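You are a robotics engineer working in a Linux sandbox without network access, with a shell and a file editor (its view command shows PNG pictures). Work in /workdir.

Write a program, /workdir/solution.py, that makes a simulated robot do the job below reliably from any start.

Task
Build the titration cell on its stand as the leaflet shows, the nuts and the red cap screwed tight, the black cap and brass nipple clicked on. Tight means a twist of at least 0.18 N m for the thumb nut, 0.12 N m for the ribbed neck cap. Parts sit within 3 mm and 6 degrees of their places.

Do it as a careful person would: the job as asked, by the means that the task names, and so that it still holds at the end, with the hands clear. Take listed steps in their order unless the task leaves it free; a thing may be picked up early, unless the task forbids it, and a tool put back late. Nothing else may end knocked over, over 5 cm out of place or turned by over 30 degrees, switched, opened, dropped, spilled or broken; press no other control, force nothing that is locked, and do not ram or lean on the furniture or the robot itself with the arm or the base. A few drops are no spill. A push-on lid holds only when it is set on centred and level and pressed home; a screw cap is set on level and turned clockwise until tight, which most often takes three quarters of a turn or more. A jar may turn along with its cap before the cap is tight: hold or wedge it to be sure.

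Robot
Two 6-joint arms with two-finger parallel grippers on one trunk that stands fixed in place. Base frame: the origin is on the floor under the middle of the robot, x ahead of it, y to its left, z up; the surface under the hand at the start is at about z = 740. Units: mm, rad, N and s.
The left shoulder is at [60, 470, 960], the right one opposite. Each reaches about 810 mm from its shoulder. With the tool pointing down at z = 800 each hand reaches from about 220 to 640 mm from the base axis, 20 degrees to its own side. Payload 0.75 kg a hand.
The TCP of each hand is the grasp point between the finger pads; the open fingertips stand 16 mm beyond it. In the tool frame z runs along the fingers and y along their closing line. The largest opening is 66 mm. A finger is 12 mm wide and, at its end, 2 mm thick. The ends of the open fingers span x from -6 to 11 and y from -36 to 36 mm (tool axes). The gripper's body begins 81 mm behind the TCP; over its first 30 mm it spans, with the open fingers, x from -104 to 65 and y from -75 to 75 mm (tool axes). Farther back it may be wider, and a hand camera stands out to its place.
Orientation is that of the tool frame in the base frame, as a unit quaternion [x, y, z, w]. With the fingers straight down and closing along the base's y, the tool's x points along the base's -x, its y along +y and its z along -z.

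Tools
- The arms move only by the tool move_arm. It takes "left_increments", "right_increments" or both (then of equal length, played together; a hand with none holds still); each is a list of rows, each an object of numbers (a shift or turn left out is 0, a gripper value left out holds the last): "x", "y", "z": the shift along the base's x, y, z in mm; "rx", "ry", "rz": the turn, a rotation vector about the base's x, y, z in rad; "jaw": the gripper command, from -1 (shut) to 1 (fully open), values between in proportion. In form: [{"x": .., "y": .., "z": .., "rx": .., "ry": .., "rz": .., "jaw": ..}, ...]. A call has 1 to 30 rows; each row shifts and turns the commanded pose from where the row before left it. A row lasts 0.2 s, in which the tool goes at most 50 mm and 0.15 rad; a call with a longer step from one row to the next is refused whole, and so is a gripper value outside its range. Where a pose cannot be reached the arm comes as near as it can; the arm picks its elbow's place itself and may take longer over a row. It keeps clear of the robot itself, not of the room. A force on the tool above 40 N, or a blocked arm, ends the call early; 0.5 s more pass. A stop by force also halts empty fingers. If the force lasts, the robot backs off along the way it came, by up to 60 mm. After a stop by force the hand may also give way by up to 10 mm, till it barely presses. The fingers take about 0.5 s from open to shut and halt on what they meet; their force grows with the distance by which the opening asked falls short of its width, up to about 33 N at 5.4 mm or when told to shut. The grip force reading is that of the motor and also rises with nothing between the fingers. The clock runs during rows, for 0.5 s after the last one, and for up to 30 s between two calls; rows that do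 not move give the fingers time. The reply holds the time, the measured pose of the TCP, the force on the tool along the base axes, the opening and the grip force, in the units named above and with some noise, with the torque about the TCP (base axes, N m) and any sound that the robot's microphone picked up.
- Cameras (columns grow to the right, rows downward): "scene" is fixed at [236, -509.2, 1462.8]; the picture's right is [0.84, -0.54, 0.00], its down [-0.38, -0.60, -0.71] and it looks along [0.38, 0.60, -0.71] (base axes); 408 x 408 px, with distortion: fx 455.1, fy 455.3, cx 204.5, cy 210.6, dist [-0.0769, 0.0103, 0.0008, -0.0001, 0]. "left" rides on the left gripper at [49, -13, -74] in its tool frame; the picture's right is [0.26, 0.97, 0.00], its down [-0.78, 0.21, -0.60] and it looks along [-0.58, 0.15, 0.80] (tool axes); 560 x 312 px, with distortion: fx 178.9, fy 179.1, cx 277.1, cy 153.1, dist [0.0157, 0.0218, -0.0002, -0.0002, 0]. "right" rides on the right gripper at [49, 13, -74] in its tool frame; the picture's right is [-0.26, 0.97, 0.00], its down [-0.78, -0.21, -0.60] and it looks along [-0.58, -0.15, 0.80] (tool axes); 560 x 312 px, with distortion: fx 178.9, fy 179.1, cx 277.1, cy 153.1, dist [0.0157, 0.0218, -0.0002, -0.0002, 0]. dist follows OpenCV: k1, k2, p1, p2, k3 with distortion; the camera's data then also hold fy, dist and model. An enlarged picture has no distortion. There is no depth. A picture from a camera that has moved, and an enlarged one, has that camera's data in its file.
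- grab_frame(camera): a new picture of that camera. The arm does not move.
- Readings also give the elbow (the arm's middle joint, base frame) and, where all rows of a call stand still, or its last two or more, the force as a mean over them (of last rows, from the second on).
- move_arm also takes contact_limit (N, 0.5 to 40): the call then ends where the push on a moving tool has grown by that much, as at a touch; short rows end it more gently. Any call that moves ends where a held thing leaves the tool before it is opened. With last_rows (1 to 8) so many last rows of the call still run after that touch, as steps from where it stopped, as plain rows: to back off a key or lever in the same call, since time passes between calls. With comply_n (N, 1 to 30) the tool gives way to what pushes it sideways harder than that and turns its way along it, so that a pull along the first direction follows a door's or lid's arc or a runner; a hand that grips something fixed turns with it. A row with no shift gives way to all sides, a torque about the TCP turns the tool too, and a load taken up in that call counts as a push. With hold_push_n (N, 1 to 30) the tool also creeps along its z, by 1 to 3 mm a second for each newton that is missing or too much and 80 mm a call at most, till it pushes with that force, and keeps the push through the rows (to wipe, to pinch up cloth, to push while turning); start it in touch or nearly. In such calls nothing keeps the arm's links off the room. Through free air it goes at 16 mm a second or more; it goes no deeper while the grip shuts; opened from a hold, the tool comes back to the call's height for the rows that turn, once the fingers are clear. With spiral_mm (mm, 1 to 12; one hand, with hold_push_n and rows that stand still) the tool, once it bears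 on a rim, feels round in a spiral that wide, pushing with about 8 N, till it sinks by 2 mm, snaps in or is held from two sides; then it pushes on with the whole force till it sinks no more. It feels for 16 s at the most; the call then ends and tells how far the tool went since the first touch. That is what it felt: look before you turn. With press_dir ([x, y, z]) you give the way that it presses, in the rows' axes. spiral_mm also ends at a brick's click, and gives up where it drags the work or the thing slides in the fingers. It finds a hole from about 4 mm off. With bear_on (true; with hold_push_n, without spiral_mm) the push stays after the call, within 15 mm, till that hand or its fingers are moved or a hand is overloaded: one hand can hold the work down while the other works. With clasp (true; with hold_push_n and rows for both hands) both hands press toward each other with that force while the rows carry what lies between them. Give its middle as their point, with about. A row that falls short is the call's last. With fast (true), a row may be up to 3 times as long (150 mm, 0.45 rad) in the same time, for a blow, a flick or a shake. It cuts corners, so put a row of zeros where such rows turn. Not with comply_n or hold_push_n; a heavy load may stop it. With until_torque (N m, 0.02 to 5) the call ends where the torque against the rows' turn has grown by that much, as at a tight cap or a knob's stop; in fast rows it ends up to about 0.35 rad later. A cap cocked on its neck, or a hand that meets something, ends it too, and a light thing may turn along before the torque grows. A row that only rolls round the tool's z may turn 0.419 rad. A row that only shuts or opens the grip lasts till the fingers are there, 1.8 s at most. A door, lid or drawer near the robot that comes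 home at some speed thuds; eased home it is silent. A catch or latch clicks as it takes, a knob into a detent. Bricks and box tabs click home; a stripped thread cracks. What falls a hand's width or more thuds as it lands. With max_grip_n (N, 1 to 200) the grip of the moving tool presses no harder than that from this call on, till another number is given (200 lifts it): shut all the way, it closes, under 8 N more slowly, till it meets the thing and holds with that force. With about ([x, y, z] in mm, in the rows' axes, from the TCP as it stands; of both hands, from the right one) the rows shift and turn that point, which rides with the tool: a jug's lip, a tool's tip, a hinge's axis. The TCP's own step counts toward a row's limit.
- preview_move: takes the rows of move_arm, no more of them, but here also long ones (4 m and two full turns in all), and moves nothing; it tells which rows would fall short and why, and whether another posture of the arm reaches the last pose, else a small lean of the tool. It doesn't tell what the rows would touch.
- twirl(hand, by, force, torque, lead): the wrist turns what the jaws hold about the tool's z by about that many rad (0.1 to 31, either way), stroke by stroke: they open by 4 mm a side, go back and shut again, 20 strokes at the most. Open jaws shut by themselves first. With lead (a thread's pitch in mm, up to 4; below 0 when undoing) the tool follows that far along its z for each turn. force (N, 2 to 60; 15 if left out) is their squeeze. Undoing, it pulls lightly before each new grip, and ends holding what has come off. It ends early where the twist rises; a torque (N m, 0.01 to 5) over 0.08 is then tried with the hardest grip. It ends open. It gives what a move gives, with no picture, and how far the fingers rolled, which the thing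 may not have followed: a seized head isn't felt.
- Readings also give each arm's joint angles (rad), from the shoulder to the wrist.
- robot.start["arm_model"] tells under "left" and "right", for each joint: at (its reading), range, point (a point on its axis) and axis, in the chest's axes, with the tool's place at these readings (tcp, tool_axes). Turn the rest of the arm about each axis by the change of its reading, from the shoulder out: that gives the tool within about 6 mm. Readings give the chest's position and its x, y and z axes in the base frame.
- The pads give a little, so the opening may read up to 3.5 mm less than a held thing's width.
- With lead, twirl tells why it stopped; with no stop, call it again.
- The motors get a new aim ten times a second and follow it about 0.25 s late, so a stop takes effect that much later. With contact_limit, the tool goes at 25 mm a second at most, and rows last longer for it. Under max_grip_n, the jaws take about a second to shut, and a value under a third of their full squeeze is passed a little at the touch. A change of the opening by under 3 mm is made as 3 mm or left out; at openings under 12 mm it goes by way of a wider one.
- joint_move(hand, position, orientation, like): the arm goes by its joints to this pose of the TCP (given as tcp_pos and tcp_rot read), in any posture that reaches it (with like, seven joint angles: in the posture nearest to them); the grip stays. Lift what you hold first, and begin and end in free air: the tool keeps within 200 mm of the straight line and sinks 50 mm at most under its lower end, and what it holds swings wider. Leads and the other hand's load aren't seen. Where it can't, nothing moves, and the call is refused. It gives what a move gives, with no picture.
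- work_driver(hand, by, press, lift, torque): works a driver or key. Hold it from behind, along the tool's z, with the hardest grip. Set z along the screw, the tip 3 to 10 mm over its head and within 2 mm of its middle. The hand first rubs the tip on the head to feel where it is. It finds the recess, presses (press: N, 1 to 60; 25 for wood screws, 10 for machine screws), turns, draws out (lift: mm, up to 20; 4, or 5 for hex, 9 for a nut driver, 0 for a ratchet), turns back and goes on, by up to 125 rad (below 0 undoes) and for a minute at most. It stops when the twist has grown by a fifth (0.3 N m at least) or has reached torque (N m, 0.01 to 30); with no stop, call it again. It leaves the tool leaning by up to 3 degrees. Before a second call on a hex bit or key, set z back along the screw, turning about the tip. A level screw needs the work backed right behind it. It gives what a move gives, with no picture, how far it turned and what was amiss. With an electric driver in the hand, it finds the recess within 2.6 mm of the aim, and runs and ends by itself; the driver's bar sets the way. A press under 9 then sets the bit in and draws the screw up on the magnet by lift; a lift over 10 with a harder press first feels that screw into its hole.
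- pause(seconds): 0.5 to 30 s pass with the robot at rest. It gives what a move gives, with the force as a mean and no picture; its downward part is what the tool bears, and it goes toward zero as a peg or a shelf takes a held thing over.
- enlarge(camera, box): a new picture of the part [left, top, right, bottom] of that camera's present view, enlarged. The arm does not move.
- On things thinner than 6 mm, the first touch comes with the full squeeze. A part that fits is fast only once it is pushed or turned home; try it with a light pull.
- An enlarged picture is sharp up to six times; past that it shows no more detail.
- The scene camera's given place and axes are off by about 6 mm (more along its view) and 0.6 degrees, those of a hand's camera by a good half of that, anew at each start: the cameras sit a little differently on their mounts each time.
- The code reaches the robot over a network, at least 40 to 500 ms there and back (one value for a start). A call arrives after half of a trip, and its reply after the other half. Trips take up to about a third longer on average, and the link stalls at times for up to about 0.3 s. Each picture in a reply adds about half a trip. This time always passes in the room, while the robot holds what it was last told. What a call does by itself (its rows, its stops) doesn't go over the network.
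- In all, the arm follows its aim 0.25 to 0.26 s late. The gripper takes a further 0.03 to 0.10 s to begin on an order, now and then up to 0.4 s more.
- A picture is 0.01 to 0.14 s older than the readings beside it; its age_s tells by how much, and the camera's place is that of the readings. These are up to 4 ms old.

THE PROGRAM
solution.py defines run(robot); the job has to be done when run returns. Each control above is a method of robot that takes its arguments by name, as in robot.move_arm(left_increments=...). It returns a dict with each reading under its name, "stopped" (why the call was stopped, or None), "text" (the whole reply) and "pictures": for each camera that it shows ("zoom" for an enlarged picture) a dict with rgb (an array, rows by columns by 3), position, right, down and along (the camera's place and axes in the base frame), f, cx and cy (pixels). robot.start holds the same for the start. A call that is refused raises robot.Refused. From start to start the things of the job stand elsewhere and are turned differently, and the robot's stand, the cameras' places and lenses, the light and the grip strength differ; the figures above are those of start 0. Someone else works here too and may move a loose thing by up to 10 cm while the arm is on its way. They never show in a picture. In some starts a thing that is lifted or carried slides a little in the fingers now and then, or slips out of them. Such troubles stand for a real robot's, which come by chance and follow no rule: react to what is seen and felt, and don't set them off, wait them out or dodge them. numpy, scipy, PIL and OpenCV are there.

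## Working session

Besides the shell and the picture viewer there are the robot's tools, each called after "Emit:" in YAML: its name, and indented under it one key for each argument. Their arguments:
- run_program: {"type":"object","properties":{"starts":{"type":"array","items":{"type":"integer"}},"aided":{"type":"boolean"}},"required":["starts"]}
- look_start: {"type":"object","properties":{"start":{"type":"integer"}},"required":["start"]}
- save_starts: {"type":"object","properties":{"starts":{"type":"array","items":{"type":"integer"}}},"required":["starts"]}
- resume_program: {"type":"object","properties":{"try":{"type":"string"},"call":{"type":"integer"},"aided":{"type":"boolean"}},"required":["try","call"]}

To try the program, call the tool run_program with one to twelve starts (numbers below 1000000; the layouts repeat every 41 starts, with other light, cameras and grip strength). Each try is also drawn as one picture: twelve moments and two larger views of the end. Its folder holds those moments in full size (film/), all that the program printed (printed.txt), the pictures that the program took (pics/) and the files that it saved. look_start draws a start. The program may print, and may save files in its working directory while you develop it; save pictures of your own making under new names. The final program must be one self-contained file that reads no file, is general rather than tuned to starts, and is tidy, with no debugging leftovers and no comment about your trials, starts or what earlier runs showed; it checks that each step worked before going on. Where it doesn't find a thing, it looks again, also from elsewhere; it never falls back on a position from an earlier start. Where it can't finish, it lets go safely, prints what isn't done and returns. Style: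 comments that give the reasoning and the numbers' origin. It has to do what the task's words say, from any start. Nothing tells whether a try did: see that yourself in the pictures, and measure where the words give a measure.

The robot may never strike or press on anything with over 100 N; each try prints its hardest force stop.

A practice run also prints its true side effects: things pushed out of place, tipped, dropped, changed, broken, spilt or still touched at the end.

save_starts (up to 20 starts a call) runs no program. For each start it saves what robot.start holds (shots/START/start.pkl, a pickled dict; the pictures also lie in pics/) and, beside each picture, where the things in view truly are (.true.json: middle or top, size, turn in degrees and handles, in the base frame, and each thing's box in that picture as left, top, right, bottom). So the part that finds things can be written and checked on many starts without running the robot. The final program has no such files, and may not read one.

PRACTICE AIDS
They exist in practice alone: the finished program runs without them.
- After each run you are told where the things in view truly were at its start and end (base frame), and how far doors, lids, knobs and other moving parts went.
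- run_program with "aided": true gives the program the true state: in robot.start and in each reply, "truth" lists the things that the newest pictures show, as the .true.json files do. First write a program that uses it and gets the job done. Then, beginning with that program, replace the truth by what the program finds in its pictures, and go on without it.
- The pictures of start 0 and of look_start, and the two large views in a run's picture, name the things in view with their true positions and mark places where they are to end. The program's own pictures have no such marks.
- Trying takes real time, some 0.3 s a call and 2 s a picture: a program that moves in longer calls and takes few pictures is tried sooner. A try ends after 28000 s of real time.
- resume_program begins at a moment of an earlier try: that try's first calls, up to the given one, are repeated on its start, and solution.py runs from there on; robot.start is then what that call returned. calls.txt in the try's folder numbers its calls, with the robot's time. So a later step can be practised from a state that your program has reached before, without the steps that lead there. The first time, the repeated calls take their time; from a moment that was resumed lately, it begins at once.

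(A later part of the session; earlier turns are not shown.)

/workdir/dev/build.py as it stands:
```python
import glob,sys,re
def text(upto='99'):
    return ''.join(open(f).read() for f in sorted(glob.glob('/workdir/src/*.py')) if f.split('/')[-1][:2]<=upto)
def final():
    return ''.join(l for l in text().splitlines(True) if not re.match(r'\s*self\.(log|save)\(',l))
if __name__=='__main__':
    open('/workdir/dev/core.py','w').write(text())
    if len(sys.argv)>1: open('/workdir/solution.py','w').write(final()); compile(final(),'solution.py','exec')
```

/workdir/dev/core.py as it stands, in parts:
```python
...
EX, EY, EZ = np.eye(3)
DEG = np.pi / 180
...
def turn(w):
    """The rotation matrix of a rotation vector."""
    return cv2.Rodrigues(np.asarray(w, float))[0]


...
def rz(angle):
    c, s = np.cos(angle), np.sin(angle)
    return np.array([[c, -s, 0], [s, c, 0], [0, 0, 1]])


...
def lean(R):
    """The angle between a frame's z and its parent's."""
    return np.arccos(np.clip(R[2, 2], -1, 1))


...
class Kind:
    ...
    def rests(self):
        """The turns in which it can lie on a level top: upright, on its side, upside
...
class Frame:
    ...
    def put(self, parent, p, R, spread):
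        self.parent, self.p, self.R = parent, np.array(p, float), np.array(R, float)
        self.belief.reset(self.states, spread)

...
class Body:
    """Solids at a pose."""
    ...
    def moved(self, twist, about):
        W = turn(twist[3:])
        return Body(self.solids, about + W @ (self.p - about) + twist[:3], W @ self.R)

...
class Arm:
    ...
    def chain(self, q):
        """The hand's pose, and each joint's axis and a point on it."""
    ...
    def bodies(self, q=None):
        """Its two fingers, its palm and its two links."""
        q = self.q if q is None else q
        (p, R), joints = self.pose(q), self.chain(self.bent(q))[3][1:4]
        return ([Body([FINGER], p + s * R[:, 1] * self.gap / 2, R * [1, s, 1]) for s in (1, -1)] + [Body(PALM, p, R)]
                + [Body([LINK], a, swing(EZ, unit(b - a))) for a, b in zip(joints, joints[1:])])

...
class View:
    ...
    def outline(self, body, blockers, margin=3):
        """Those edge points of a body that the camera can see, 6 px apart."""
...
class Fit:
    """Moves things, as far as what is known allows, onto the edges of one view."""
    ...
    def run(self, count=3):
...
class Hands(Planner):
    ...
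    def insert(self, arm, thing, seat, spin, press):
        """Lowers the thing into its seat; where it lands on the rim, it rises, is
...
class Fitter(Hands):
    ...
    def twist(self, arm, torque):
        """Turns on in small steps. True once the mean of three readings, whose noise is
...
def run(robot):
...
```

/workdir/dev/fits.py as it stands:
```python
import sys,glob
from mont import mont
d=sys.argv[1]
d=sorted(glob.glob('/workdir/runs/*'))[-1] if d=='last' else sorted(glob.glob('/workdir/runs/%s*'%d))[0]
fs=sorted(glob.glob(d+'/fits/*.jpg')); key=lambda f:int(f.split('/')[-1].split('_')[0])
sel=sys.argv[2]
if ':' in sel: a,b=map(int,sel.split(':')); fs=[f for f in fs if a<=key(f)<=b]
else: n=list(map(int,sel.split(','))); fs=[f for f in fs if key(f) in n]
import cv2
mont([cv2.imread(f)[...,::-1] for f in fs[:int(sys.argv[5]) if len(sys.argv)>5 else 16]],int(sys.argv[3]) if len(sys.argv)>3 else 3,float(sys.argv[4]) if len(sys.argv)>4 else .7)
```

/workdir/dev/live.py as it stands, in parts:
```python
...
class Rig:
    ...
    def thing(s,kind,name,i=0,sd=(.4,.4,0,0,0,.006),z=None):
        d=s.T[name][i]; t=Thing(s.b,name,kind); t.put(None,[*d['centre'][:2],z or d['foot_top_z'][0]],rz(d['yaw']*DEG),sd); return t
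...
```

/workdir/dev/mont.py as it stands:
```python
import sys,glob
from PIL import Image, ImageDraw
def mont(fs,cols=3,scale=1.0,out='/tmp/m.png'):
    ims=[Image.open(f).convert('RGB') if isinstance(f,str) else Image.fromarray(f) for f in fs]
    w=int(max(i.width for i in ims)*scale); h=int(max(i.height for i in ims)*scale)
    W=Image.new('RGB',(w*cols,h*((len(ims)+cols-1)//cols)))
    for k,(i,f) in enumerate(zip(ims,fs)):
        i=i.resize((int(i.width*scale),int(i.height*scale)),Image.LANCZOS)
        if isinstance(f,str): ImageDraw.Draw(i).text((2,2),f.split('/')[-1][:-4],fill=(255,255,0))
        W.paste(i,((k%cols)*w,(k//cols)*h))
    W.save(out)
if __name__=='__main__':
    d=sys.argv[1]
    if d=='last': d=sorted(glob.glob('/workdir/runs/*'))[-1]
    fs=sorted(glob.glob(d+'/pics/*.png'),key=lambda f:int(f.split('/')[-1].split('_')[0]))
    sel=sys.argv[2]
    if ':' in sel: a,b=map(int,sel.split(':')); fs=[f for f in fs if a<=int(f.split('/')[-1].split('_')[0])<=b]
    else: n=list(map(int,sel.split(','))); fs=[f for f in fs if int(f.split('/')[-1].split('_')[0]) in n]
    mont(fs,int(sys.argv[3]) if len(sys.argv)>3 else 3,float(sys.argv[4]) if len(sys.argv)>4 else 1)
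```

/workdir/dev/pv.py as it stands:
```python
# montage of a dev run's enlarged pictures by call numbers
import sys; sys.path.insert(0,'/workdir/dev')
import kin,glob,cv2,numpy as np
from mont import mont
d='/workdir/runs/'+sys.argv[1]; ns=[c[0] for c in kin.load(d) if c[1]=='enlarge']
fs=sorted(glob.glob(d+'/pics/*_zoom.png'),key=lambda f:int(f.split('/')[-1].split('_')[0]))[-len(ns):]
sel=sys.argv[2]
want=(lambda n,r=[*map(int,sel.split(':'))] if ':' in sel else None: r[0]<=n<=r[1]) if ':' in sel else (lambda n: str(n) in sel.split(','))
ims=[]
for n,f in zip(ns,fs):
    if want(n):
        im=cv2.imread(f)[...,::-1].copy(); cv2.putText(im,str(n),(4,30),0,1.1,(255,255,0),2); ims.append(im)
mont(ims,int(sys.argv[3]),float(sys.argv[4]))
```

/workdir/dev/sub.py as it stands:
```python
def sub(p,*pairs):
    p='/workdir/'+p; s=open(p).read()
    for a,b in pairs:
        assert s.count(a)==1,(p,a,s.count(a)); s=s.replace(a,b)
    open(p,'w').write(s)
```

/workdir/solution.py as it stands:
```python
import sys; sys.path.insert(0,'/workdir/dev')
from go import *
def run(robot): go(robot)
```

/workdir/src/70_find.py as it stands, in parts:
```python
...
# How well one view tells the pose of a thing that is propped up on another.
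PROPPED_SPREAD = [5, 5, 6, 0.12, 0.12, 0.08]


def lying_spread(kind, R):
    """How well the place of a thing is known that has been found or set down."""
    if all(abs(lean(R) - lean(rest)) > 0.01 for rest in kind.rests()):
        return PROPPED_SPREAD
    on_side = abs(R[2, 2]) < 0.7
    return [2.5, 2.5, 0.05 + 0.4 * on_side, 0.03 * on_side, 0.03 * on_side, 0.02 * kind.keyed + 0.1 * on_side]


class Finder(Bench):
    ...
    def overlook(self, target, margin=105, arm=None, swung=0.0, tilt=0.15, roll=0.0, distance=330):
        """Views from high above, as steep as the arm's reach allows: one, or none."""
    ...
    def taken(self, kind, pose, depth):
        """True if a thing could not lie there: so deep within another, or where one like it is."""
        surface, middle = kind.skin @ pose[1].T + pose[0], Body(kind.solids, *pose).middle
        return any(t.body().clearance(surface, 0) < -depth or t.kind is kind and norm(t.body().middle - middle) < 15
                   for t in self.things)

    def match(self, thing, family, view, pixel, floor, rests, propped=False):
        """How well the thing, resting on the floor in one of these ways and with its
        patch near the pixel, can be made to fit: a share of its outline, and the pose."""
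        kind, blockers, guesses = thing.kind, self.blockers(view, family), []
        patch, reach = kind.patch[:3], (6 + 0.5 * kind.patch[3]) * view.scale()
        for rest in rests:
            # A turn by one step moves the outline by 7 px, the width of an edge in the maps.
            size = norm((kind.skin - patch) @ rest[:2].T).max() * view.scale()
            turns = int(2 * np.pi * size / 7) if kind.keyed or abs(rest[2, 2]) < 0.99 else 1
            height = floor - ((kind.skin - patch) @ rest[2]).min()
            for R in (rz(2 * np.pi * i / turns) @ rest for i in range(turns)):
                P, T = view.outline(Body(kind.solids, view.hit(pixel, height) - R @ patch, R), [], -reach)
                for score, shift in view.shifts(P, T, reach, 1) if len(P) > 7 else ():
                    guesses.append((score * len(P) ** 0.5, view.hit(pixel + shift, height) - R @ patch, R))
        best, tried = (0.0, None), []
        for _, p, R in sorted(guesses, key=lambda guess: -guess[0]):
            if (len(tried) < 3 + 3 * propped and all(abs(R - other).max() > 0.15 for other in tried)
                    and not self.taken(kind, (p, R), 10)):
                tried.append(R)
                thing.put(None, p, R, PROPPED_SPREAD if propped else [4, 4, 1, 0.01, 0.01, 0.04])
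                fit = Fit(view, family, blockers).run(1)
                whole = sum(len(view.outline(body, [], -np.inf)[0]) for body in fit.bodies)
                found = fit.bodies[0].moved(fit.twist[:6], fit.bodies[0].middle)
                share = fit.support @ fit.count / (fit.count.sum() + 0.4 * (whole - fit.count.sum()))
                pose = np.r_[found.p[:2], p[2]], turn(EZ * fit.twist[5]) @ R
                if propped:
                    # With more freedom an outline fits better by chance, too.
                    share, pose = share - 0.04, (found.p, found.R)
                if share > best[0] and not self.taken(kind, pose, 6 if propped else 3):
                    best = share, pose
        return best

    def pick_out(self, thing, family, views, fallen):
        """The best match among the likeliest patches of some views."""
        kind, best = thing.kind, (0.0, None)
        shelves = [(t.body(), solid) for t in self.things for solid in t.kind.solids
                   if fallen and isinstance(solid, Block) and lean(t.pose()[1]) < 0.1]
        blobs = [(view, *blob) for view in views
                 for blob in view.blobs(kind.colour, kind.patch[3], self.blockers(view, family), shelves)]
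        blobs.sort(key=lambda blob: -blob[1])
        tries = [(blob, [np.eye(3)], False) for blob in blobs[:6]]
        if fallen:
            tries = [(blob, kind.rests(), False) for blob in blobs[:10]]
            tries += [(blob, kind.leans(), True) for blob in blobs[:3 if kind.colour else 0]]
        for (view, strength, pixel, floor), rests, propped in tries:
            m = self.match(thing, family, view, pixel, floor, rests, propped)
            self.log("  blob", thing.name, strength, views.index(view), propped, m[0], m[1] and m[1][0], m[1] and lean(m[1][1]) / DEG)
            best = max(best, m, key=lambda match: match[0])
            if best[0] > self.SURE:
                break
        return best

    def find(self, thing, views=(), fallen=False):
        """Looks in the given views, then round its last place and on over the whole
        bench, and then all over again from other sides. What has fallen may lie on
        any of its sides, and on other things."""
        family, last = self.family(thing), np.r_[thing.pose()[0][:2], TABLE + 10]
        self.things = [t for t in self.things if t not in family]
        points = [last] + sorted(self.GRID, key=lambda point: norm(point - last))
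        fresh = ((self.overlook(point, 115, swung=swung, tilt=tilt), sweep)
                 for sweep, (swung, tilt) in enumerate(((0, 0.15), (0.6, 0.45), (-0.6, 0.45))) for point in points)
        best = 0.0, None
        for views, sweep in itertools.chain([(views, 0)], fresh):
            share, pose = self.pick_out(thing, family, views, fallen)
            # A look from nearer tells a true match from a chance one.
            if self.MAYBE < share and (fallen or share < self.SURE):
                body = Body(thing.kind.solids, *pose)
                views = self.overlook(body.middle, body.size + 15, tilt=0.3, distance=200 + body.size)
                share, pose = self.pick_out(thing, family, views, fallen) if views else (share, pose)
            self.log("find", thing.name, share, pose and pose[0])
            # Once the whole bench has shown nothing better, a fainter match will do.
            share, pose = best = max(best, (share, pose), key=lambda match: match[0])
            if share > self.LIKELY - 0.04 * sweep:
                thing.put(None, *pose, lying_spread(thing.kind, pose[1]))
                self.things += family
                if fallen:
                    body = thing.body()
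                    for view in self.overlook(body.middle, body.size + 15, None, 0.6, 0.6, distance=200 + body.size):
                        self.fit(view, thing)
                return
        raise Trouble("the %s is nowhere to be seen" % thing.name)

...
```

```bash
cd /workdir/dev && python3 fits.py 059_start60 70:72 4 0.6 24; sed -n 30,62p ../runs/059_start60/log.txt | cut -c1-170; cat offl.py sur.py | head -80
```

```text
39.27 left leaflet 0.72 [109] d [ -4.1 -43.7  -2.2] [ 0.2  0.3 -5.1] 0.04s
39 leaflet [715.1 135.8 741.6]
70.28 right tray 0.79 0.67 0.68 0.73 [104  52  52  52] d [-1.5 -7.3 -0.3] [-0.1  0.3 -2. ] 0.18s
70.29 right tray 0.72 0.00 0.42 0.29 [116   0  13  51] d [-0.1 -6.7 -0.6] [-0.3  0.   0.2] 0.21s
70.30 right tray 0.77 0.65 0.41 0.47 [104  52  52  52] d [  5.8 -11.8  -1.1] [-0.3 -0.1  6.7] 0.20s
70   blob tray 0.41 11 False 0.57 [ 432.  -182.5  740. ] 0.00
70.31 right tray 0.78 0.36 0.27 0.25 [177  49  49  48] d [-0.6 -7.7  0.4] [-0.4  0.5  0.3] 0.22s
70.32 right tray 0.48 0.66 0.64 0.29 [186  49  50  52] d [ -1.6 -20.5  -1.3] [-0.2 -0.1  0.4] 0.18s
70.33 right tray 0.13 0.31 0.35 0.07 [108  47  51  52] d [-13.2   9.2  -1. ] [0.2 0.3 1.2] 0.19s
70   blob tray 0.37 12 False 0.40 [ 426.3 -186.7  740. ] 0.00
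70.34 right tray 0.77 0.66 0.00 0.00 [56  6  0  0] d [-5.4 -9.5 -0.4] [-0.3  0.2  0.3] 0.16s
70.35 right tray 0.50 0.35 0.27 0.34 [68 14 53 52] d [-3.6 -8.3 -0.1] [ 0.1 -0.1 -0.1] 0.15s
70.36 right tray 0.24 0.00 0.13 0.19 [118   0   2  52] d [-6.   9.5  0.7] [-0.1 -0.4 -0.7] 0.16s
70   blob tray 0.34 13 False 0.43 [ 431.2 -183.8  740. ] 0.00
70.37 left tray 0.23 0.00 0.17 0.21 [33  0 47 50] d [-3.4 11.7 -1.4] [-0.   0.2 -1.1] 0.43s
70.38 left tray 0.12 0.21 0.11 0.37 [53  3 51 47] d [13.   8.6  0.1] [-0.1 -0.1 -2.7] 0.50s
70.39 left tray 0.25 0.20 0.10 0.04 [47 47 38 52] d [ 8.  -0.1  0.9] [-0.1  0.   0.3] 0.36s
70   blob tray 0.15 7 False 0.11 [455.6 -65.1 740. ] 0.00
70.40 right tray 0.22 0.14 0.00 0.00 [51 46  0  0] d [ -8.2 -14.5  -1. ] [ 0.4 -0.3 -2.3] 0.49s
70.41 right tray 0.46 0.11 0.33 0.25 [71 53 52 30] d [4.8 6.4 1. ] [ 0.5 -0.3 -1.7] 0.65s
70.42 right tray 0.23 0.00 0.20 0.54 [64  0  9 53] d [ 4.1 -6.5  0.2] [ 0.2  0.1 -3. ] 0.66s
70   blob tray 0.15 10 False 0.22 [ 437.  -122.3  740. ] 0.00
70.43 left tray 0.33 0.00 0.00 0.00 [68  0  0  0] d [-4.2 13.8 -0.8] [-0.2  0.   4. ] 0.41s
70.44 left tray 0.29 0.10 0.35 0.00 [74 47 29  0] d [-7.2 10.6 -0.8] [-0.1 -0.   3.4] 0.38s
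70.45 left tray 0.16 0.00 0.00 0.00 [78  0  0  0] d [-1.  -5.7  0.2] [ 0.  -0.1 -1.7] 0.36s
70   blob tray 0.05 6 False 0.12 [ 433. -123.  740.] 0.00
72.46 right tray 0.77 0.28 0.34 0.27 [156  43  44  44] d [ 1.2  9.9 -0.1] [-0.3  0.2 -0.8] 0.92s
72.47 right tray 0.56 0.65 0.61 0.29 [124  44  45  45] d [-0.5  2.3  0.5] [-0.3  0.4 -0.8] 0.88s
72.48 right tray 0.17 0.34 0.40 0.11 [69 44 45 46] d [-17.4   7.2  -0.9] [-0.1  0.1  1.3] 0.76s
72   blob tray 0.40 0 False 0.41 [ 426.7 -187.   740. ] 0.00
72 find tray 0.41 [ 426.7 -187.   740. ]
75.49 left tray 0.15 0.13 0.26 0.62 [66 22 45 46] d [18.  -0.3  0.1] [-0. -0. -1.] 0.89s
75.50 left tray 0.28 0.00 0.13 0.00 [63  0  8  0] d [ 5.5 -2.1 -0.4] [-0.3 -0.   0.5] 0.80s
import sys,os; sys.path.insert(0,'/workdir/dev'); os.makedirs('/tmp/w',exist_ok=True); os.chdir('/tmp/w')
import build; open('/workdir/dev/core.py','w').write(build.text())
from aid import *
class Dummy:
    start={'pictures':{}}; Refused=Exception
import sys; sys.path.insert(0,'/workdir/dev')
import build; open('/workdir/dev/core.py','w').write(build.text())
from aid import *
import glob
class Cam:
    def __init__(s,name): s.name=name; s.parent=None
def views(d):
    V,T=pickle.load(open(d+'/views.pkl','rb')); out=[]
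    for v in V:
        w=View.__new__(View); w.__dict__.update(v); w.image=w.image.astype(np.float32); w.size=np.array(w.image.shape[1::-1]); w.maps=None; w.camera=Cam(v['cam']); out.append(w)
    return out,T
```

View /tmp/m.png

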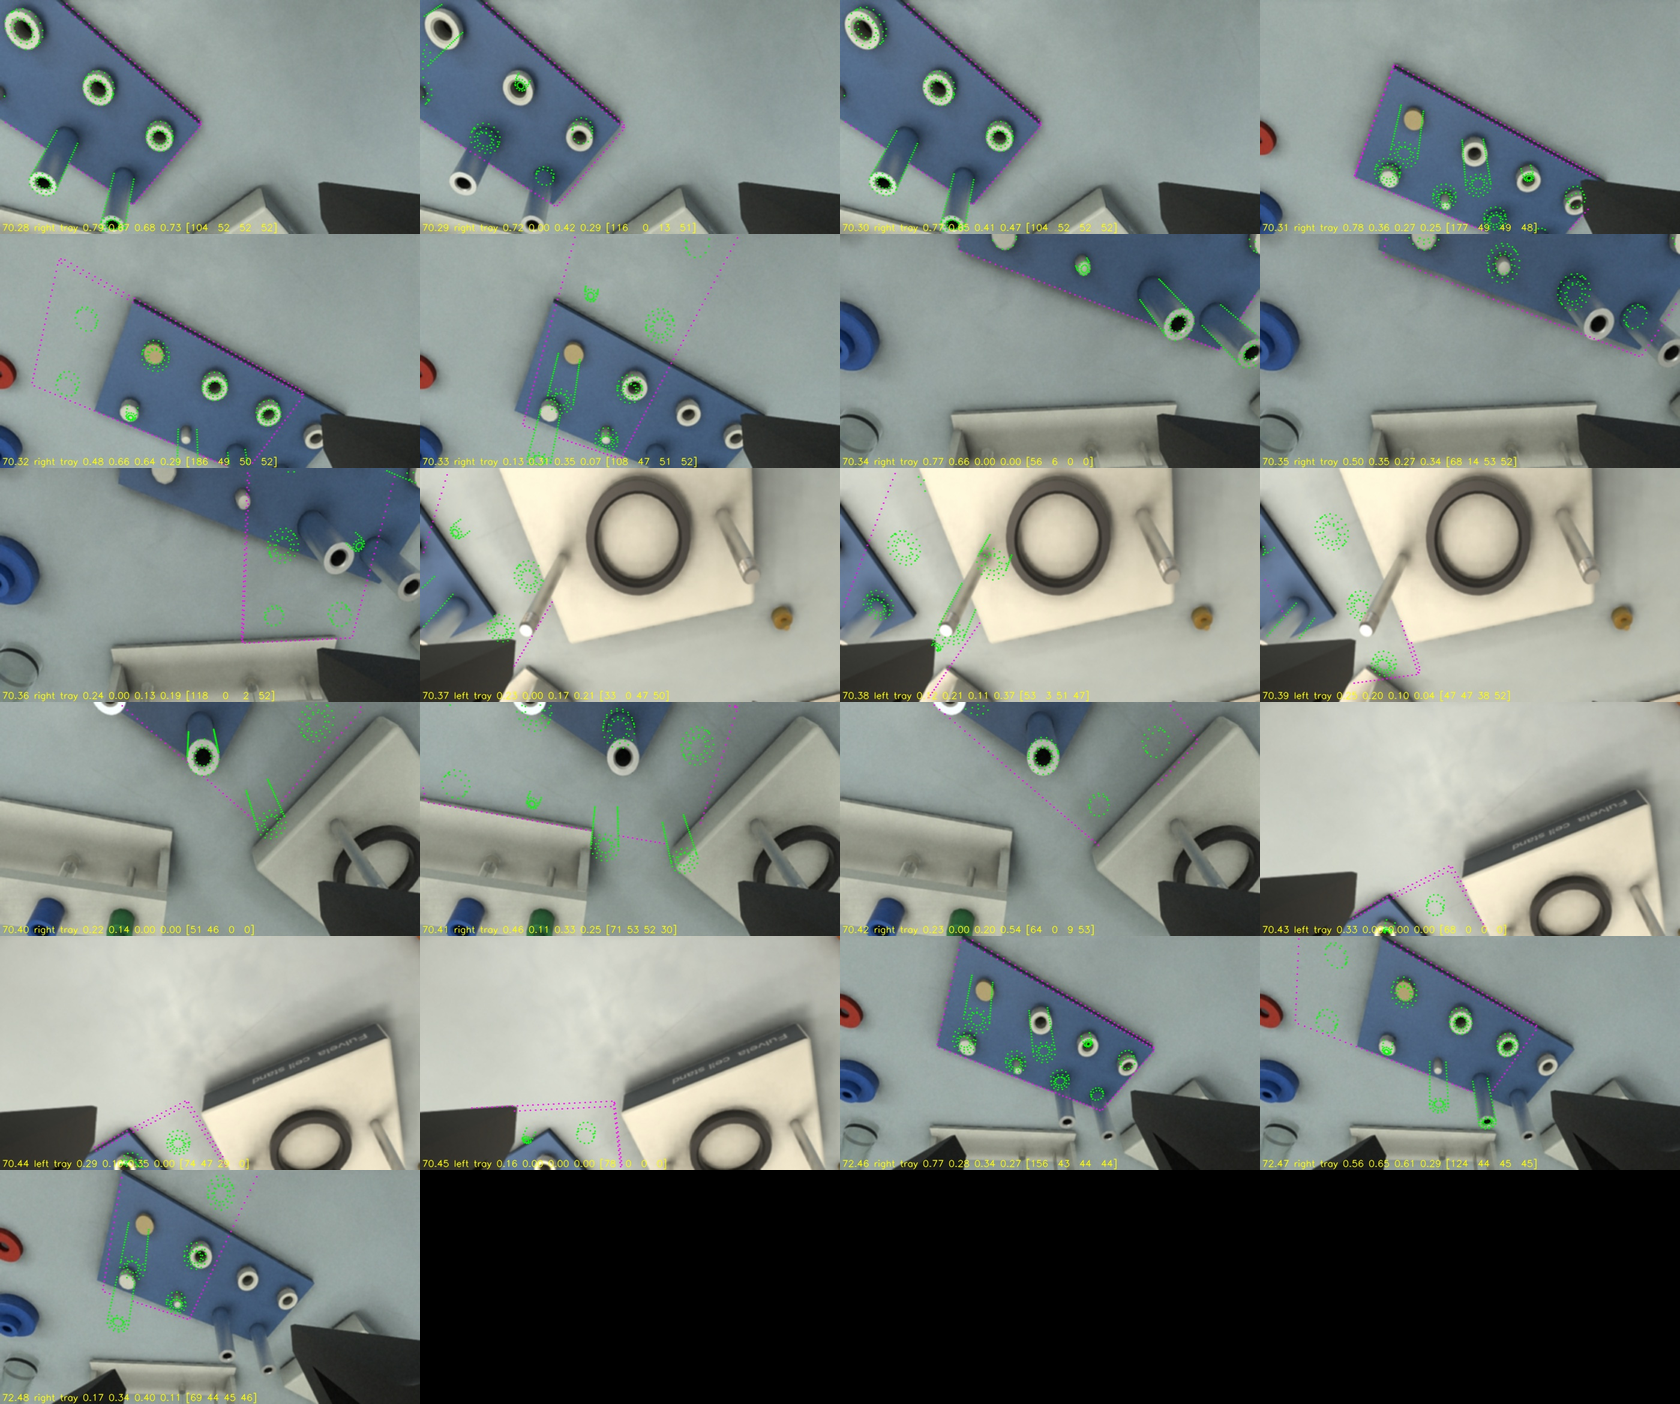

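```bash
cd /workdir && cat > /tmp/e.py <<'EOF'
import sys; sys.path.insert(0,'dev')
from sub import sub
sub('src/70_find.py',
('''    def match(self, thing, family, view, pixel, floor, rests, propped=False):
        """How well the thing, resting on the floor in one of these ways and with its
        patch near the pixel, can be made to fit: a share of its outline, and the pose."""
        kind, blockers, guesses = thing.kind, self.blockers(view, family), []
''','''    def settle(self, thing, family, view, p, R, propped=False):
        """How well the thing, and what stands in it, can be made to fit from this guess."""
        thing.put(None, p, R, PROPPED_SPREAD if propped else [4, 4, 1, 0.01, 0.01, 0.04])
        fit = Fit(view, family, self.blockers(view, family)).run(1)
        whole = sum(len(view.outline(body, [], -np.inf)[0]) for body in fit.bodies)
        found = fit.bodies[0].moved(fit.twist[:6], fit.bodies[0].middle)
        share = fit.support @ fit.count / (fit.count.sum() + 0.4 * (whole - fit.count.sum()))
        match = Match(share, (np.r_[found.p[:2], p[2]], turn(EZ * fit.twist[5]) @ R))
        if propped:
            # With more freedom an outline fits better by chance, too.
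            match = Match(share - 0.04, (found.p, found.R))
        return NO_MATCH if self.taken(thing.kind, match.pose, 6 if propped else 3) else match

    def match(self, thing, family, view, pixel, floor, rests, propped):
        """The best match of the thing, resting on the floor in one of these ways, with its patch near the pixel."""
        kind, guesses = thing.kind, []
'''),
('''        best, tried = (0.0, None), []
''','''        best, tried = NO_MATCH, []
'''),
('''                thing.put(None, p, R, PROPPED_SPREAD if propped else [4, 4, 1, 0.01, 0.01, 0.04])
                fit = Fit(view, family, blockers).run(1)
                whole = sum(len(view.outline(body, [], -np.inf)[0]) for body in fit.bodies)
                found = fit.bodies[0].moved(fit.twist[:6], fit.bodies[0].middle)
                share = fit.support @ fit.count / (fit.count.sum() + 0.4 * (whole - fit.count.sum()))
                pose = np.r_[found.p[:2], p[2]], turn(EZ * fit.twist[5]) @ R
                if propped:
                    # With more freedom an outline fits better by chance, too.
                    share, pose = share - 0.04, (found.p, found.R)
                if share > best[0] and not self.taken(kind, pose, 6 if propped else 3):
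                    best = share, pose
        return best
''','''                best = better(best, self.settle(thing, family, view, p, R, propped))
        if kind.keyed and best.share > self.MAYBE:
            # The two ends of the tray, the rack or the head differ only by what stands on them.
            best = better(best, self.settle(thing, family, view, best.pose[0], best.pose[1] @ rz(np.pi), propped))
        return best
'''),
('''        kind, best = thing.kind, (0.0, None)
''','''        kind, best = thing.kind, NO_MATCH
'''),
('''        for (view, strength, pixel, floor), rests, propped in tries:
            m = self.match(thing, family, view, pixel, floor, rests, propped)
            self.log("  blob", thing.name, strength, views.index(view), propped, m[0], m[1] and m[1][0], m[1] and lean(m[1][1]) / DEG)
            best = max(best, m, key=lambda match: match[0])
            if best[0] > self.SURE:
''','''        for (view, _, pixel, floor), rests, propped in tries:
            best = better(best, self.match(thing, family, view, pixel, floor, rests, propped))
            self.log("  blob", thing.name, _, views.index(view), propped, best.share, best.pose and best.pose[0], best.pose and lean(best.pose[1]) / DEG)
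            if best.share > self.SURE:
'''),
('''        best = 0.0, None
        for views, sweep in itertools.chain([(views, 0)], fresh):
            share, pose = self.pick_out(thing, family, views, fallen)
            # A look from nearer tells a true match from a chance one.
            if self.MAYBE < share and (fallen or share < self.SURE):
                body = Body(thing.kind.solids, *pose)
                views = self.overlook(body.middle, body.size + 15, tilt=0.3, distance=200 + body.size)
                share, pose = self.pick_out(thing, family, views, fallen) if views else (share, pose)
            self.log("find", thing.name, share, pose and pose[0])
            # Once the whole bench has shown nothing better, a fainter match will do.
            share, pose = best = max(best, (share, pose), key=lambda match: match[0])
            if share > self.LIKELY - 0.04 * sweep:
                thing.put(None, *pose, lying_spread(thing.kind, pose[1]))
''','''        best = NO_MATCH
        for views, sweep in itertools.chain([(views, 0)], fresh):
            match = self.pick_out(thing, family, views, fallen)
            # A look from nearer tells a true match from a chance one.
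            if self.MAYBE < match.share and (fallen or match.share < self.SURE):
                body = Body(thing.kind.solids, *match.pose)
                for view in self.overlook(body.middle, body.size + 15, tilt=0.3, distance=200 + body.size):
                    again = self.settle(thing, family, view, *match.pose, is_propped(thing.kind, match.pose[1]))
                    match = better(again, self.pick_out(thing, family, [view], fallen))
            self.log("find", thing.name, match.share, match.pose and match.pose[0])
            # Once the whole bench has shown nothing better, a fainter match will do.
            best = better(best, match)
            if best.share > self.LIKELY - 0.04 * sweep:
                thing.put(None, *best.pose, lying_spread(thing.kind, best.pose[1]))
'''),
('''def lying_spread(kind, R):
    """How well the place of a thing is known that has been found or set down."""
    if all(abs(lean(R) - lean(rest)) > 0.01 for rest in kind.rests()):
''','''# A pose, and the share of a thing's outline that lies on edges there.
Match = collections.namedtuple("Match", "share pose")
NO_MATCH = Match(0.0, None)


def better(*matches):
    return max(matches, key=lambda match: match.share)


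def is_propped(kind, R):
    return all(abs(lean(R) - lean(rest)) > 0.01 for rest in kind.rests())


def lying_spread(kind, R):
    """How well the place of a thing is known that has been found or set down."""
    if is_propped(kind, R):
'''),
('''PROPPED_SPREAD = [5, 5, 6, 0.12, 0.12, 0.08]


''','''PROPPED_SPREAD = [5, 5, 6, 0.12, 0.12, 0.08]
'''))
EOF
python3 /tmp/e.py; python3 dev/build.py; sed -n 1,40p src/70_find.py; grep -n -E "INJECT|LOST|AGAIN|SAVED|FAILED|find head" runs/059_start56/log.txt | cut -c1-150 | head -40
```

```text
# ----------------------------------------------------------------------------
# Finding things whose place is not known.
# ----------------------------------------------------------------------------

# How well one view tells the pose of a thing that is propped up on another.
PROPPED_SPREAD = [5, 5, 6, 0.12, 0.12, 0.08]
# A pose, and the share of a thing's outline that lies on edges there.
Match = collections.namedtuple("Match", "share pose")
NO_MATCH = Match(0.0, None)


def better(*matches):
    return max(matches, key=lambda match: match.share)


def is_propped(kind, R):
    return all(abs(lean(R) - lean(rest)) > 0.01 for rest in kind.rests())


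def lying_spread(kind, R):
    """How well the place of a thing is known that has been found or set down."""
    if is_propped(kind, R):
        return PROPPED_SPREAD
    on_side = abs(R[2, 2]) < 0.7
    return [2.5, 2.5, 0.05 + 0.4 * on_side, 0.03 * on_side, 0.03 * on_side, 0.02 * kind.keyed + 0.1 * on_side]


class Finder(Bench):
    # A thing in full view shows edges along 0.5 to 0.75 of its outline;
    # laid on some other thing, the outline gets 0.4 at most.
    SURE, LIKELY, MAYBE = 0.6, 0.45, 0.3
    # Points whose views, about 200 by 350 mm each, cover the bench with overlap.
    GRID = [np.array([x, y, TABLE + 10]) for i, y in enumerate((400, 220, 40, -70, -220))
            for x in (380, 520, 660)[::(-1) ** i]]

    def overlook(self, target, margin=105, arm=None, swung=0.0, tilt=0.15, roll=0.0, distance=330):
        """Views from high above, as steep as the arm's reach allows: one, or none."""
        arm = arm or (self.left if target[1] > 0 else self.right)
54:69 find head 0.75 [396.8 369.1 740. ]
76:69 SAVED survey call 69
88:86 SAVED stand call 86
102:103 SAVED first_spacer_over call 103
124:125 SAVED first_spacer call 125
138:143 SAVED second_spacer_over call 143
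157:162 SAVED second_spacer call 162
171:178 SAVED cup_over call 178
186:193 SAVED cup call 193
226:250 SAVED stir_bar call 250
236:261 INJECT row 1 of 15
241:267 SAVED gasket_over call 267
252:278 SAVED gasket call 278
262:293 INJECT row 11 of 17
263:294 LOST head it slipped out of the left hand
265:297 SAVED lost call 297
338:305 find head 0.00 None
339:307 find head 0.00 None
340:309 find head 0.00 None
341:311 find head 0.00 None
342:313 find head 0.00 None
343:315 find head 0.00 None
344:318 find head 0.00 None
345:320 find head 0.00 None
346:323 find head 0.00 None
347:325 find head 0.00 None
348:327 find head 0.00 None
349:330 find head 0.00 None
350:332 find head 0.00 None
351:335 find head 0.00 None
352:338 find head 0.00 None
353:341 find head 0.00 None
354:344 find head 0.00 None
355:347 find head 0.00 None
356:349 find head 0.00 None
357:351 find head 0.00 None
358:353 find head 0.00 None
359:355 find head 0.00 None
360:358 find head 0.00 None
361:360 find head 0.00 None
```

```bash
cd /workdir && python3 dev/pv.py 059_start56 294:312 3 0.8; sed -n 262,338p runs/059_start56/log.txt | cut -c1-130 | tail -32
```

```text
303.141 left head 0.26 [378] d [-1.6  0.5 -5.3] [-2.5 -1.7 -0.1] 0.15s
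303.142 left head 0.25 [351] d [ 0.8 -0.  -3.3] [ 6.1  1.8 -0.1] 0.13s
303.143 left head 0.25 [397] d [ 1.2 -0.4  1.7] [-1.6 -0.1  0. ] 0.13s
303.144 left head 0.24 [332] d [ 0.8  0.1 -6.1] [1.3 3.7 0. ] 0.10s
303.145 left head 0.25 [365] d [-3.3  1.  -4.8] [-1.8 -4.2 -0. ] 0.11s
303.146 left head 0.28 [376] d [-4.2  2.2 -9. ] [-1.4 -2.8 -0. ] 0.12s
303.147 left head 0.30 [340] d [ -0.8   2.8 -13.3] [ 3.6 14.6 -0. ] 0.13s
303.148 left head 0.24 [337] d [3.  0.8 0.1] [-6.6 -0.7  0. ] 0.13s
303.149 left head 0.33 [314] d [-0.3  4.6 -9.1] [ 1.8 -1.  -0. ] 0.14s
303.150 left head 0.27 [343] d [-0.6  1.3 -1.5] [-2.4 -1.6 -0. ] 0.11s
303.151 left head 0.26 [344] d [-0.9  1.7 -5.5] [-1.  -2.5 -0.1] 0.12s
303.152 left head 0.26 [382] d [-1.  -3.  -1.6] [6.9 1.7 0. ] 0.13s
303.153 left head 0.33 [314] d [-0.3  4.6 -9.1] [ 1.8 -1.  -0. ] 0.15s
305.154 left head 0.26 [383] d [-4.  -1.1 -3. ] [-1.5 -1.1  0. ] 0.29s
305.155 left head 0.25 [387] d [0.5 0.  3.2] [-3.   2.8  0. ] 0.13s
305.156 left head 0.27 [381] d [-1.  -2.   3.1] [-2.1 -1.1  0. ] 0.13s
305.157 left head 0.26 [381] d [-1.3 -2.1  0.4] [-0.6 -3.   0.1] 0.17s
305.158 left head 0.26 [383] d [-4.  -0.5 -2.2] [-4.4 -4.6 -0. ] 0.14s
305.159 left head 0.26 [400] d [-1.6 -1.5 -1.8] [ 0.1 -4.7 -0. ] 0.15s
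305.160 left head 0.29 [398] d [-4.3 -2.2 -7.3] [-2.  -5.5  0. ] 0.15s
305.161 left head 0.26 [366] d [-1.6 -1.3 -5. ] [1.1 1.3 0. ] 0.29s
305.162 left head 0.26 [401] d [-0.5 -2.4  7.8] [3.7 1.5 0. ] 0.15s
305.163 left head 0.25 [384] d [-4.7 -2.9 -4.7] [ 4.8 -5.2 -0. ] 0.12s
305.164 left head 0.28 [371] d [-3.5 -0.1 -2.4] [-1.3  3.5 -0.1] 0.23s
305.165 left head 0.24 [384] d [ 2.7  4.5 -1.7] [-0.6 10.1  0.1] 0.18s
305.166 left head 0.28 [373] d [-3.6  2.3 -7.6] [ 2.6 -1.6  0. ] 0.18s
305.167 left head 0.32 [351] d [ -2.2   1.  -11.1] [ 3.9 -0.1  0.1] 0.14s
305.168 left head 0.29 [379] d [-3.9 -4.4 -0.5] [ 7.9 -3.9 -0.1] 0.17s
305.169 left head 0.26 [371] d [-0.1 -0.8 -1.6] [-0.7 -0.9  0.1] 0.23s
305.170 left head 0.26 [384] d [-3.1 -1.7 -0. ] [-1.6  0.2 -0.1] 0.27s
305.171 left head 0.32 [351] d [ -2.2   1.  -11.1] [ 3.9 -0.1  0.1] 0.39s
305 find head 0.00 None
```

View /tmp/m.png

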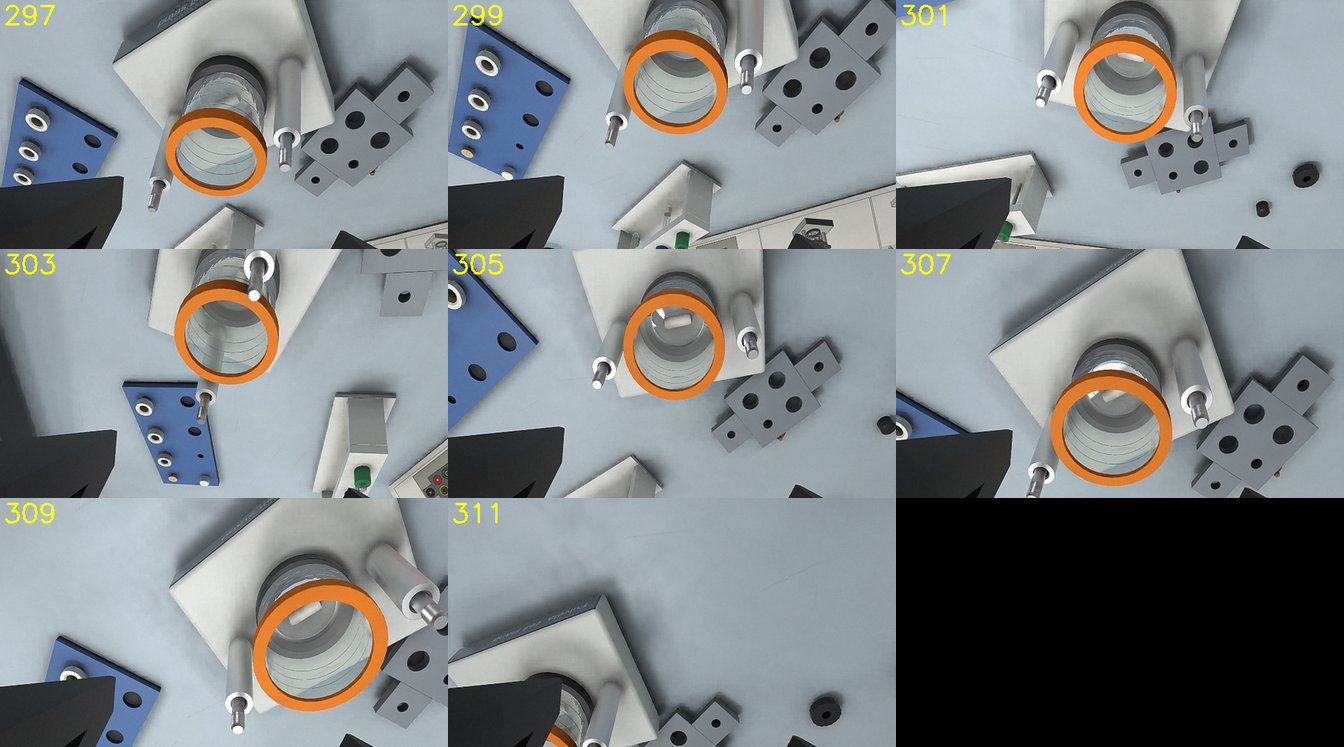

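```bash
cd /workdir && grep -n -E "INJECT|LOST|AGAIN|SAVED|FAILED|find |plan |SEATED|grasped" runs/059_start59/log.txt | cut -c1-150 | awk -F: '$2+0>240' | head -60; echo; awk '$1+0>=222 && $1+0<=240' runs/059_start88/log.txt | cut -c1-200 | head -60
```

```text
270:245 grasped stir bar 7.20 8.90 [ 0.   0.4 -1.4] [-1.8 -1.9  1.3]
272:246 plan stir bar (-3, 'right', 80)
289:268 SEATED bar [-2.8  0.2  7.5] 0.30
290:268 SAVED stir_bar call 268
291:268 plan gasket (8, 'left', 0)
297:279 grasped gasket 6.00 7.20 [-1.3 -0.6 -1.1] [ 0.2 -0.3  1.9]
299:280 plan gasket (10, 'left', 0)
300:280 INJECT row 5 of 10
301:281 LOST gasket it slipped out of the left hand
303:284 SAVED lost call 284
304:284 find gasket 0.00 None
313:288 find gasket 0.63 [359.6 219.4 746. ]
315:290 plan gasket (8, 'left', 0)
321:300 grasped gasket 5.60 7.20 [-0.4  0.1 -1. ] [-0.8  0.7  2.4]
323:301 plan gasket (11, 'left', 0)
328:307 SAVED gasket_over call 307
472:436 LOST gasket it does not go into its place
494:441 plan gasket (10, 'left', 3)
499:446 SAVED gasket_over call 446
637:573 SEATED gasket [0.7 0.6 0. ] 0.12
638:573 SAVED gasket call 573
639:573 plan head (7, 'left', 0)
645:584 grasped head 15.20 15.50 [-0.2 -0.5 -0.3] [1.3 0.  5.6]
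647:585 plan head (11, 'left', 0)
648:585 INJECT row 9 of 21
649:586 LOST head it slipped out of the left hand
651:589 SAVED lost call 589
724:597 find head 0.00 None
725:599 find head 0.00 None
726:601 find head 0.00 None
727:604 find head 0.00 None
739:607 find head 0.20 [490.3 213.  740. ]
740:610 find head 0.00 None
749:615 find head 0.74 [490.9 213.  740. ]
751:617 plan head (8, 'left', 0)
757:627 grasped head 15.20 15.50 [ 0.3  0.3 -0.2] [ 2.4 -0.6  5.3]
759:628 plan head (11, 'left', 0)
764:633 SAVED head_over call 633
780:650 SEATED head [0.5 0.6 0. ] 0.10
781:650 SAVED head call 650

223 grasped stir bar 7.10 8.90 [-0.5  1.2 -0.6] [0.2 0.6 4. ]
224 lifted 7.10 [ 4.   1.8 -3.8]
227.105 right stir bar 0.69 [43] d [ 0.2  0.5 -0.1] [-0.4 -0.7  0.3] 0.13s
228    sink 10.0 [-0.3 -0.2  0. ] [-4.3 -0.8  2. ]
229    sink 6.5 [-0.1  0.1  0.3] [-4.  -0.8  1.6]
230    sink 3.5 [1.6 0.7 0.4] [0.5 0.6 1.3]
231    lower 5.5 5.4 [-0.3  0.2 -0.1] [2.2 0.7 1.6]
232    lower 3.4 3.8 [-1.3 -0.4  0.4] [-4.4 -2.3  4.8]
233    lower 1.4 3.9 [-1.1 -0.4  2.4] [-4.7 -2.8 10.3]
234 TEXT stops so far: 1, the hardest at 40 N
234 TEXT stopped in row 1 (right hand): the force on the tool passed its limit at 40 N (the readings are from after the stop); the commanded pose is now the measured one
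235 TEXT stops so far: 1, the hardest at 40 N
236 TEXT stops so far: 1, the hardest at 40 N
237.106 right stir bar 0.67 [101] d [-0.9 -0.4 -0.1] [ 0.2  0.4 -0.5] 0.36s
237 plan stir bar (-10, 'right', 100) (4, 'right', 90) (-10, 'right', 80)
238 TEXT stops so far: 1, the hardest at 40 N
239 TEXT stops so far: 1, the hardest at 40 N
```

```bash
cd /workdir && awk '$1+0>=296 && $1+0<=345' runs/059_start59/log.txt | cut -c1-150 | head -70; cd dev; python3 fits.py 059_start59 305:330 3 0.75 12
```

```text
296    sink 7.0 [-0.8 -0.1  0.3] [-3.2  2.7  2.7]
297    sink 3.0 [0.6 0.3 0. ] [-3.2  2.7  1.3]
300 grasped gasket 5.60 7.20 [-0.4  0.1 -1. ] [-0.8  0.7  2.4]
301 lifted 5.60 [ 0.1 -0.1 -3.1]
301 plan gasket (11, 'left', 0)
306.139 right cup 0.76 0.58 [224 218] d [ 0.1 -0.2 -0.2] [-0.   0.  -0.1] 0.24s
306.140 right gasket 0.63 [262] d [1.5 0.2 0.6] [-0.3  1.   0. ] 0.11s
307.141 left cup 0.67 0.62 [ 99 250] d [ 0.4  0.1 -0.1] [-0.   0.   0.1] 0.46s
307.142 left gasket 0.62 [150] d [ 0.1 -0.1 -0.3] [ 0. -0. -0.] 0.20s
307 SAVED gasket_over call 307
308    sink 10.0 [0.2 0.8 0.8] [ 5.4 -6.9 -0.3]
309    sink 6.5 [-0.6 -0.2  0.5] [-1.7  0.9  1.2]
310    sink 3.5 [ 0.2 -0.1 -0.7] [-1.7  0.2  0.9]
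311    lower 7.0 8.2 [ 0.7 -0.   1.3] [ 4.4 -5.  -0.6]
312    lower 5.0 7.1 [ 1.  -0.3  2.2] [ 0.5 -1.3  1.9]
313    lower 3.0 4.0 [ 1.  -0.3  1. ] [ 1.7 -1.4  7. ]
315.143 right cup 0.74 0.57 [231 226] d [-0.2 -0.3  0.3] [ 0. -0. -0.] 0.54s
315.144 right gasket 0.63 [262] d [0.3 0.5 0.5] [-0.3  0.5  0. ] 0.12s
316.145 left cup 0.62 0.60 [110 236] d [ 0.   0.2 -0.1] [0.  0.  0.1] 0.46s
316.146 left gasket 0.61 [149] d [ 0.1 -0.1 -0.3] [ 0.  -0.1 -0. ] 0.24s
317    sink 10.0 [ 0.3 -0.8  3.3] [ 5.4 -6.2 -0.3]
318    sink 6.5 [ 0.2 -0.5 -1. ] [ 0.5 -0.9  2.4]
319    sink 3.5 [-0.6  0.1 -1.5] [ 0.6 -0.7  1.9]
320    lower 6.1 7.1 [-0.2 -0.4  0.9] [ 0.3 -0.8  0.9]
321    lower 4.1 4.7 [-0.1  0.3  0.5] [-2.9  3.9  2.4]
322    lower 2.1 4.5 [-0.1  0.2  2.4] [-0.6  1.   5.6]
323    lower 0.1 4.4 [0.4 0.2 4.4] [0.2 1.5 9.1]
325.147 right cup 0.74 0.58 [230 224] d [-0.2 -0.2  0.3] [-0.  0.  0.] 0.55s
325.148 right gasket 0.62 [262] d [ 0.2  0.4 -0.4] [-0.1  0.2  0. ] 0.28s
326.149 left cup 0.62 0.62 [111 223] d [ 0.2 -0.1  0. ] [-0. -0.  0.] 0.53s
326.150 left gasket 0.62 [149] d [-0.  -0.1 -0.1] [ 0. -0. -0.] 0.17s
327    sink 10.0 [0.7 0.6 0.8] [ 1.3 -2.   1.5]
328    sink 6.5 [-1.   0.  -1.7] [-1.2  1.9  0.8]
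329    sink 3.5 [ 0.  -0.8  1. ] [-0.6 -0.5  0.7]
330    lower 7.7 7.2 [-0.4  0.2 -0.6] [-0.9  1.   1.2]
331    lower 5.2 4.1 [ 1.5  1.1 -1.1] [ 2.7 -1.9  9.6]
333.151 right cup 0.75 0.57 [227 214] d [-0.2 -0.1  0.2] [-0.  0. -0.] 0.61s
333.152 right gasket 0.63 [262] d [ 0.2  0.5 -0.3] [0.  0.1 0. ] 0.37s
334.153 left cup 0.59 0.61 [114 230] d [ 0.  -0.   0.2] [-0.  0. -0.] 0.50s
334.154 left gasket 0.62 [149] d [ 0.  -0.2 -0.1] [-0. -0. -0.] 0.29s
335    sink 10.0 [0.  0.1 0.2] [ 0.3 -0.7  1.7]
336    sink 6.5 [-0.7  0.1 -1. ] [-1.9  2.6 -0.1]
337    sink 3.5 [-0.7 -0.7 -1.6] [-0.5  0.2 -0.2]
338    lower 6.2 6.5 [0.6 0.6 0.3] [ 0.  -1.2  1.2]
339    lower 4.2 4.9 [0.6 0.5 0.7] [-0.2 -1.   2.1]
340    lower 2.2 4.7 [0.5 0.5 2.5] [-1.  -0.3  1.7]
341    lower 0.2 4.1 [0.7 0.4 4. ] [0.3 0.4 4.9]
343.155 right cup 0.74 0.58 [229 222] d [-0.2 -0.3  0.1] [-0.  0.  0.] 0.47s
343.156 right gasket 0.62 [263] d [ 0.5 -0.1  1.8] [-0.5  0.2 -0. ] 0.15s
344.157 left cup 0.66 0.61 [111 227] d [ 0.1 -0.1 -0. ] [-0.  0. -0.] 0.70s
344.158 left gasket 0.59 [150] d [-0.1  0.3 -0.9] [ 0.1 -0.3 -0. ] 0.30s
345    sink 10.0 [0.7 0.1 1.6] [-0.2 -0.6  1.7]
```

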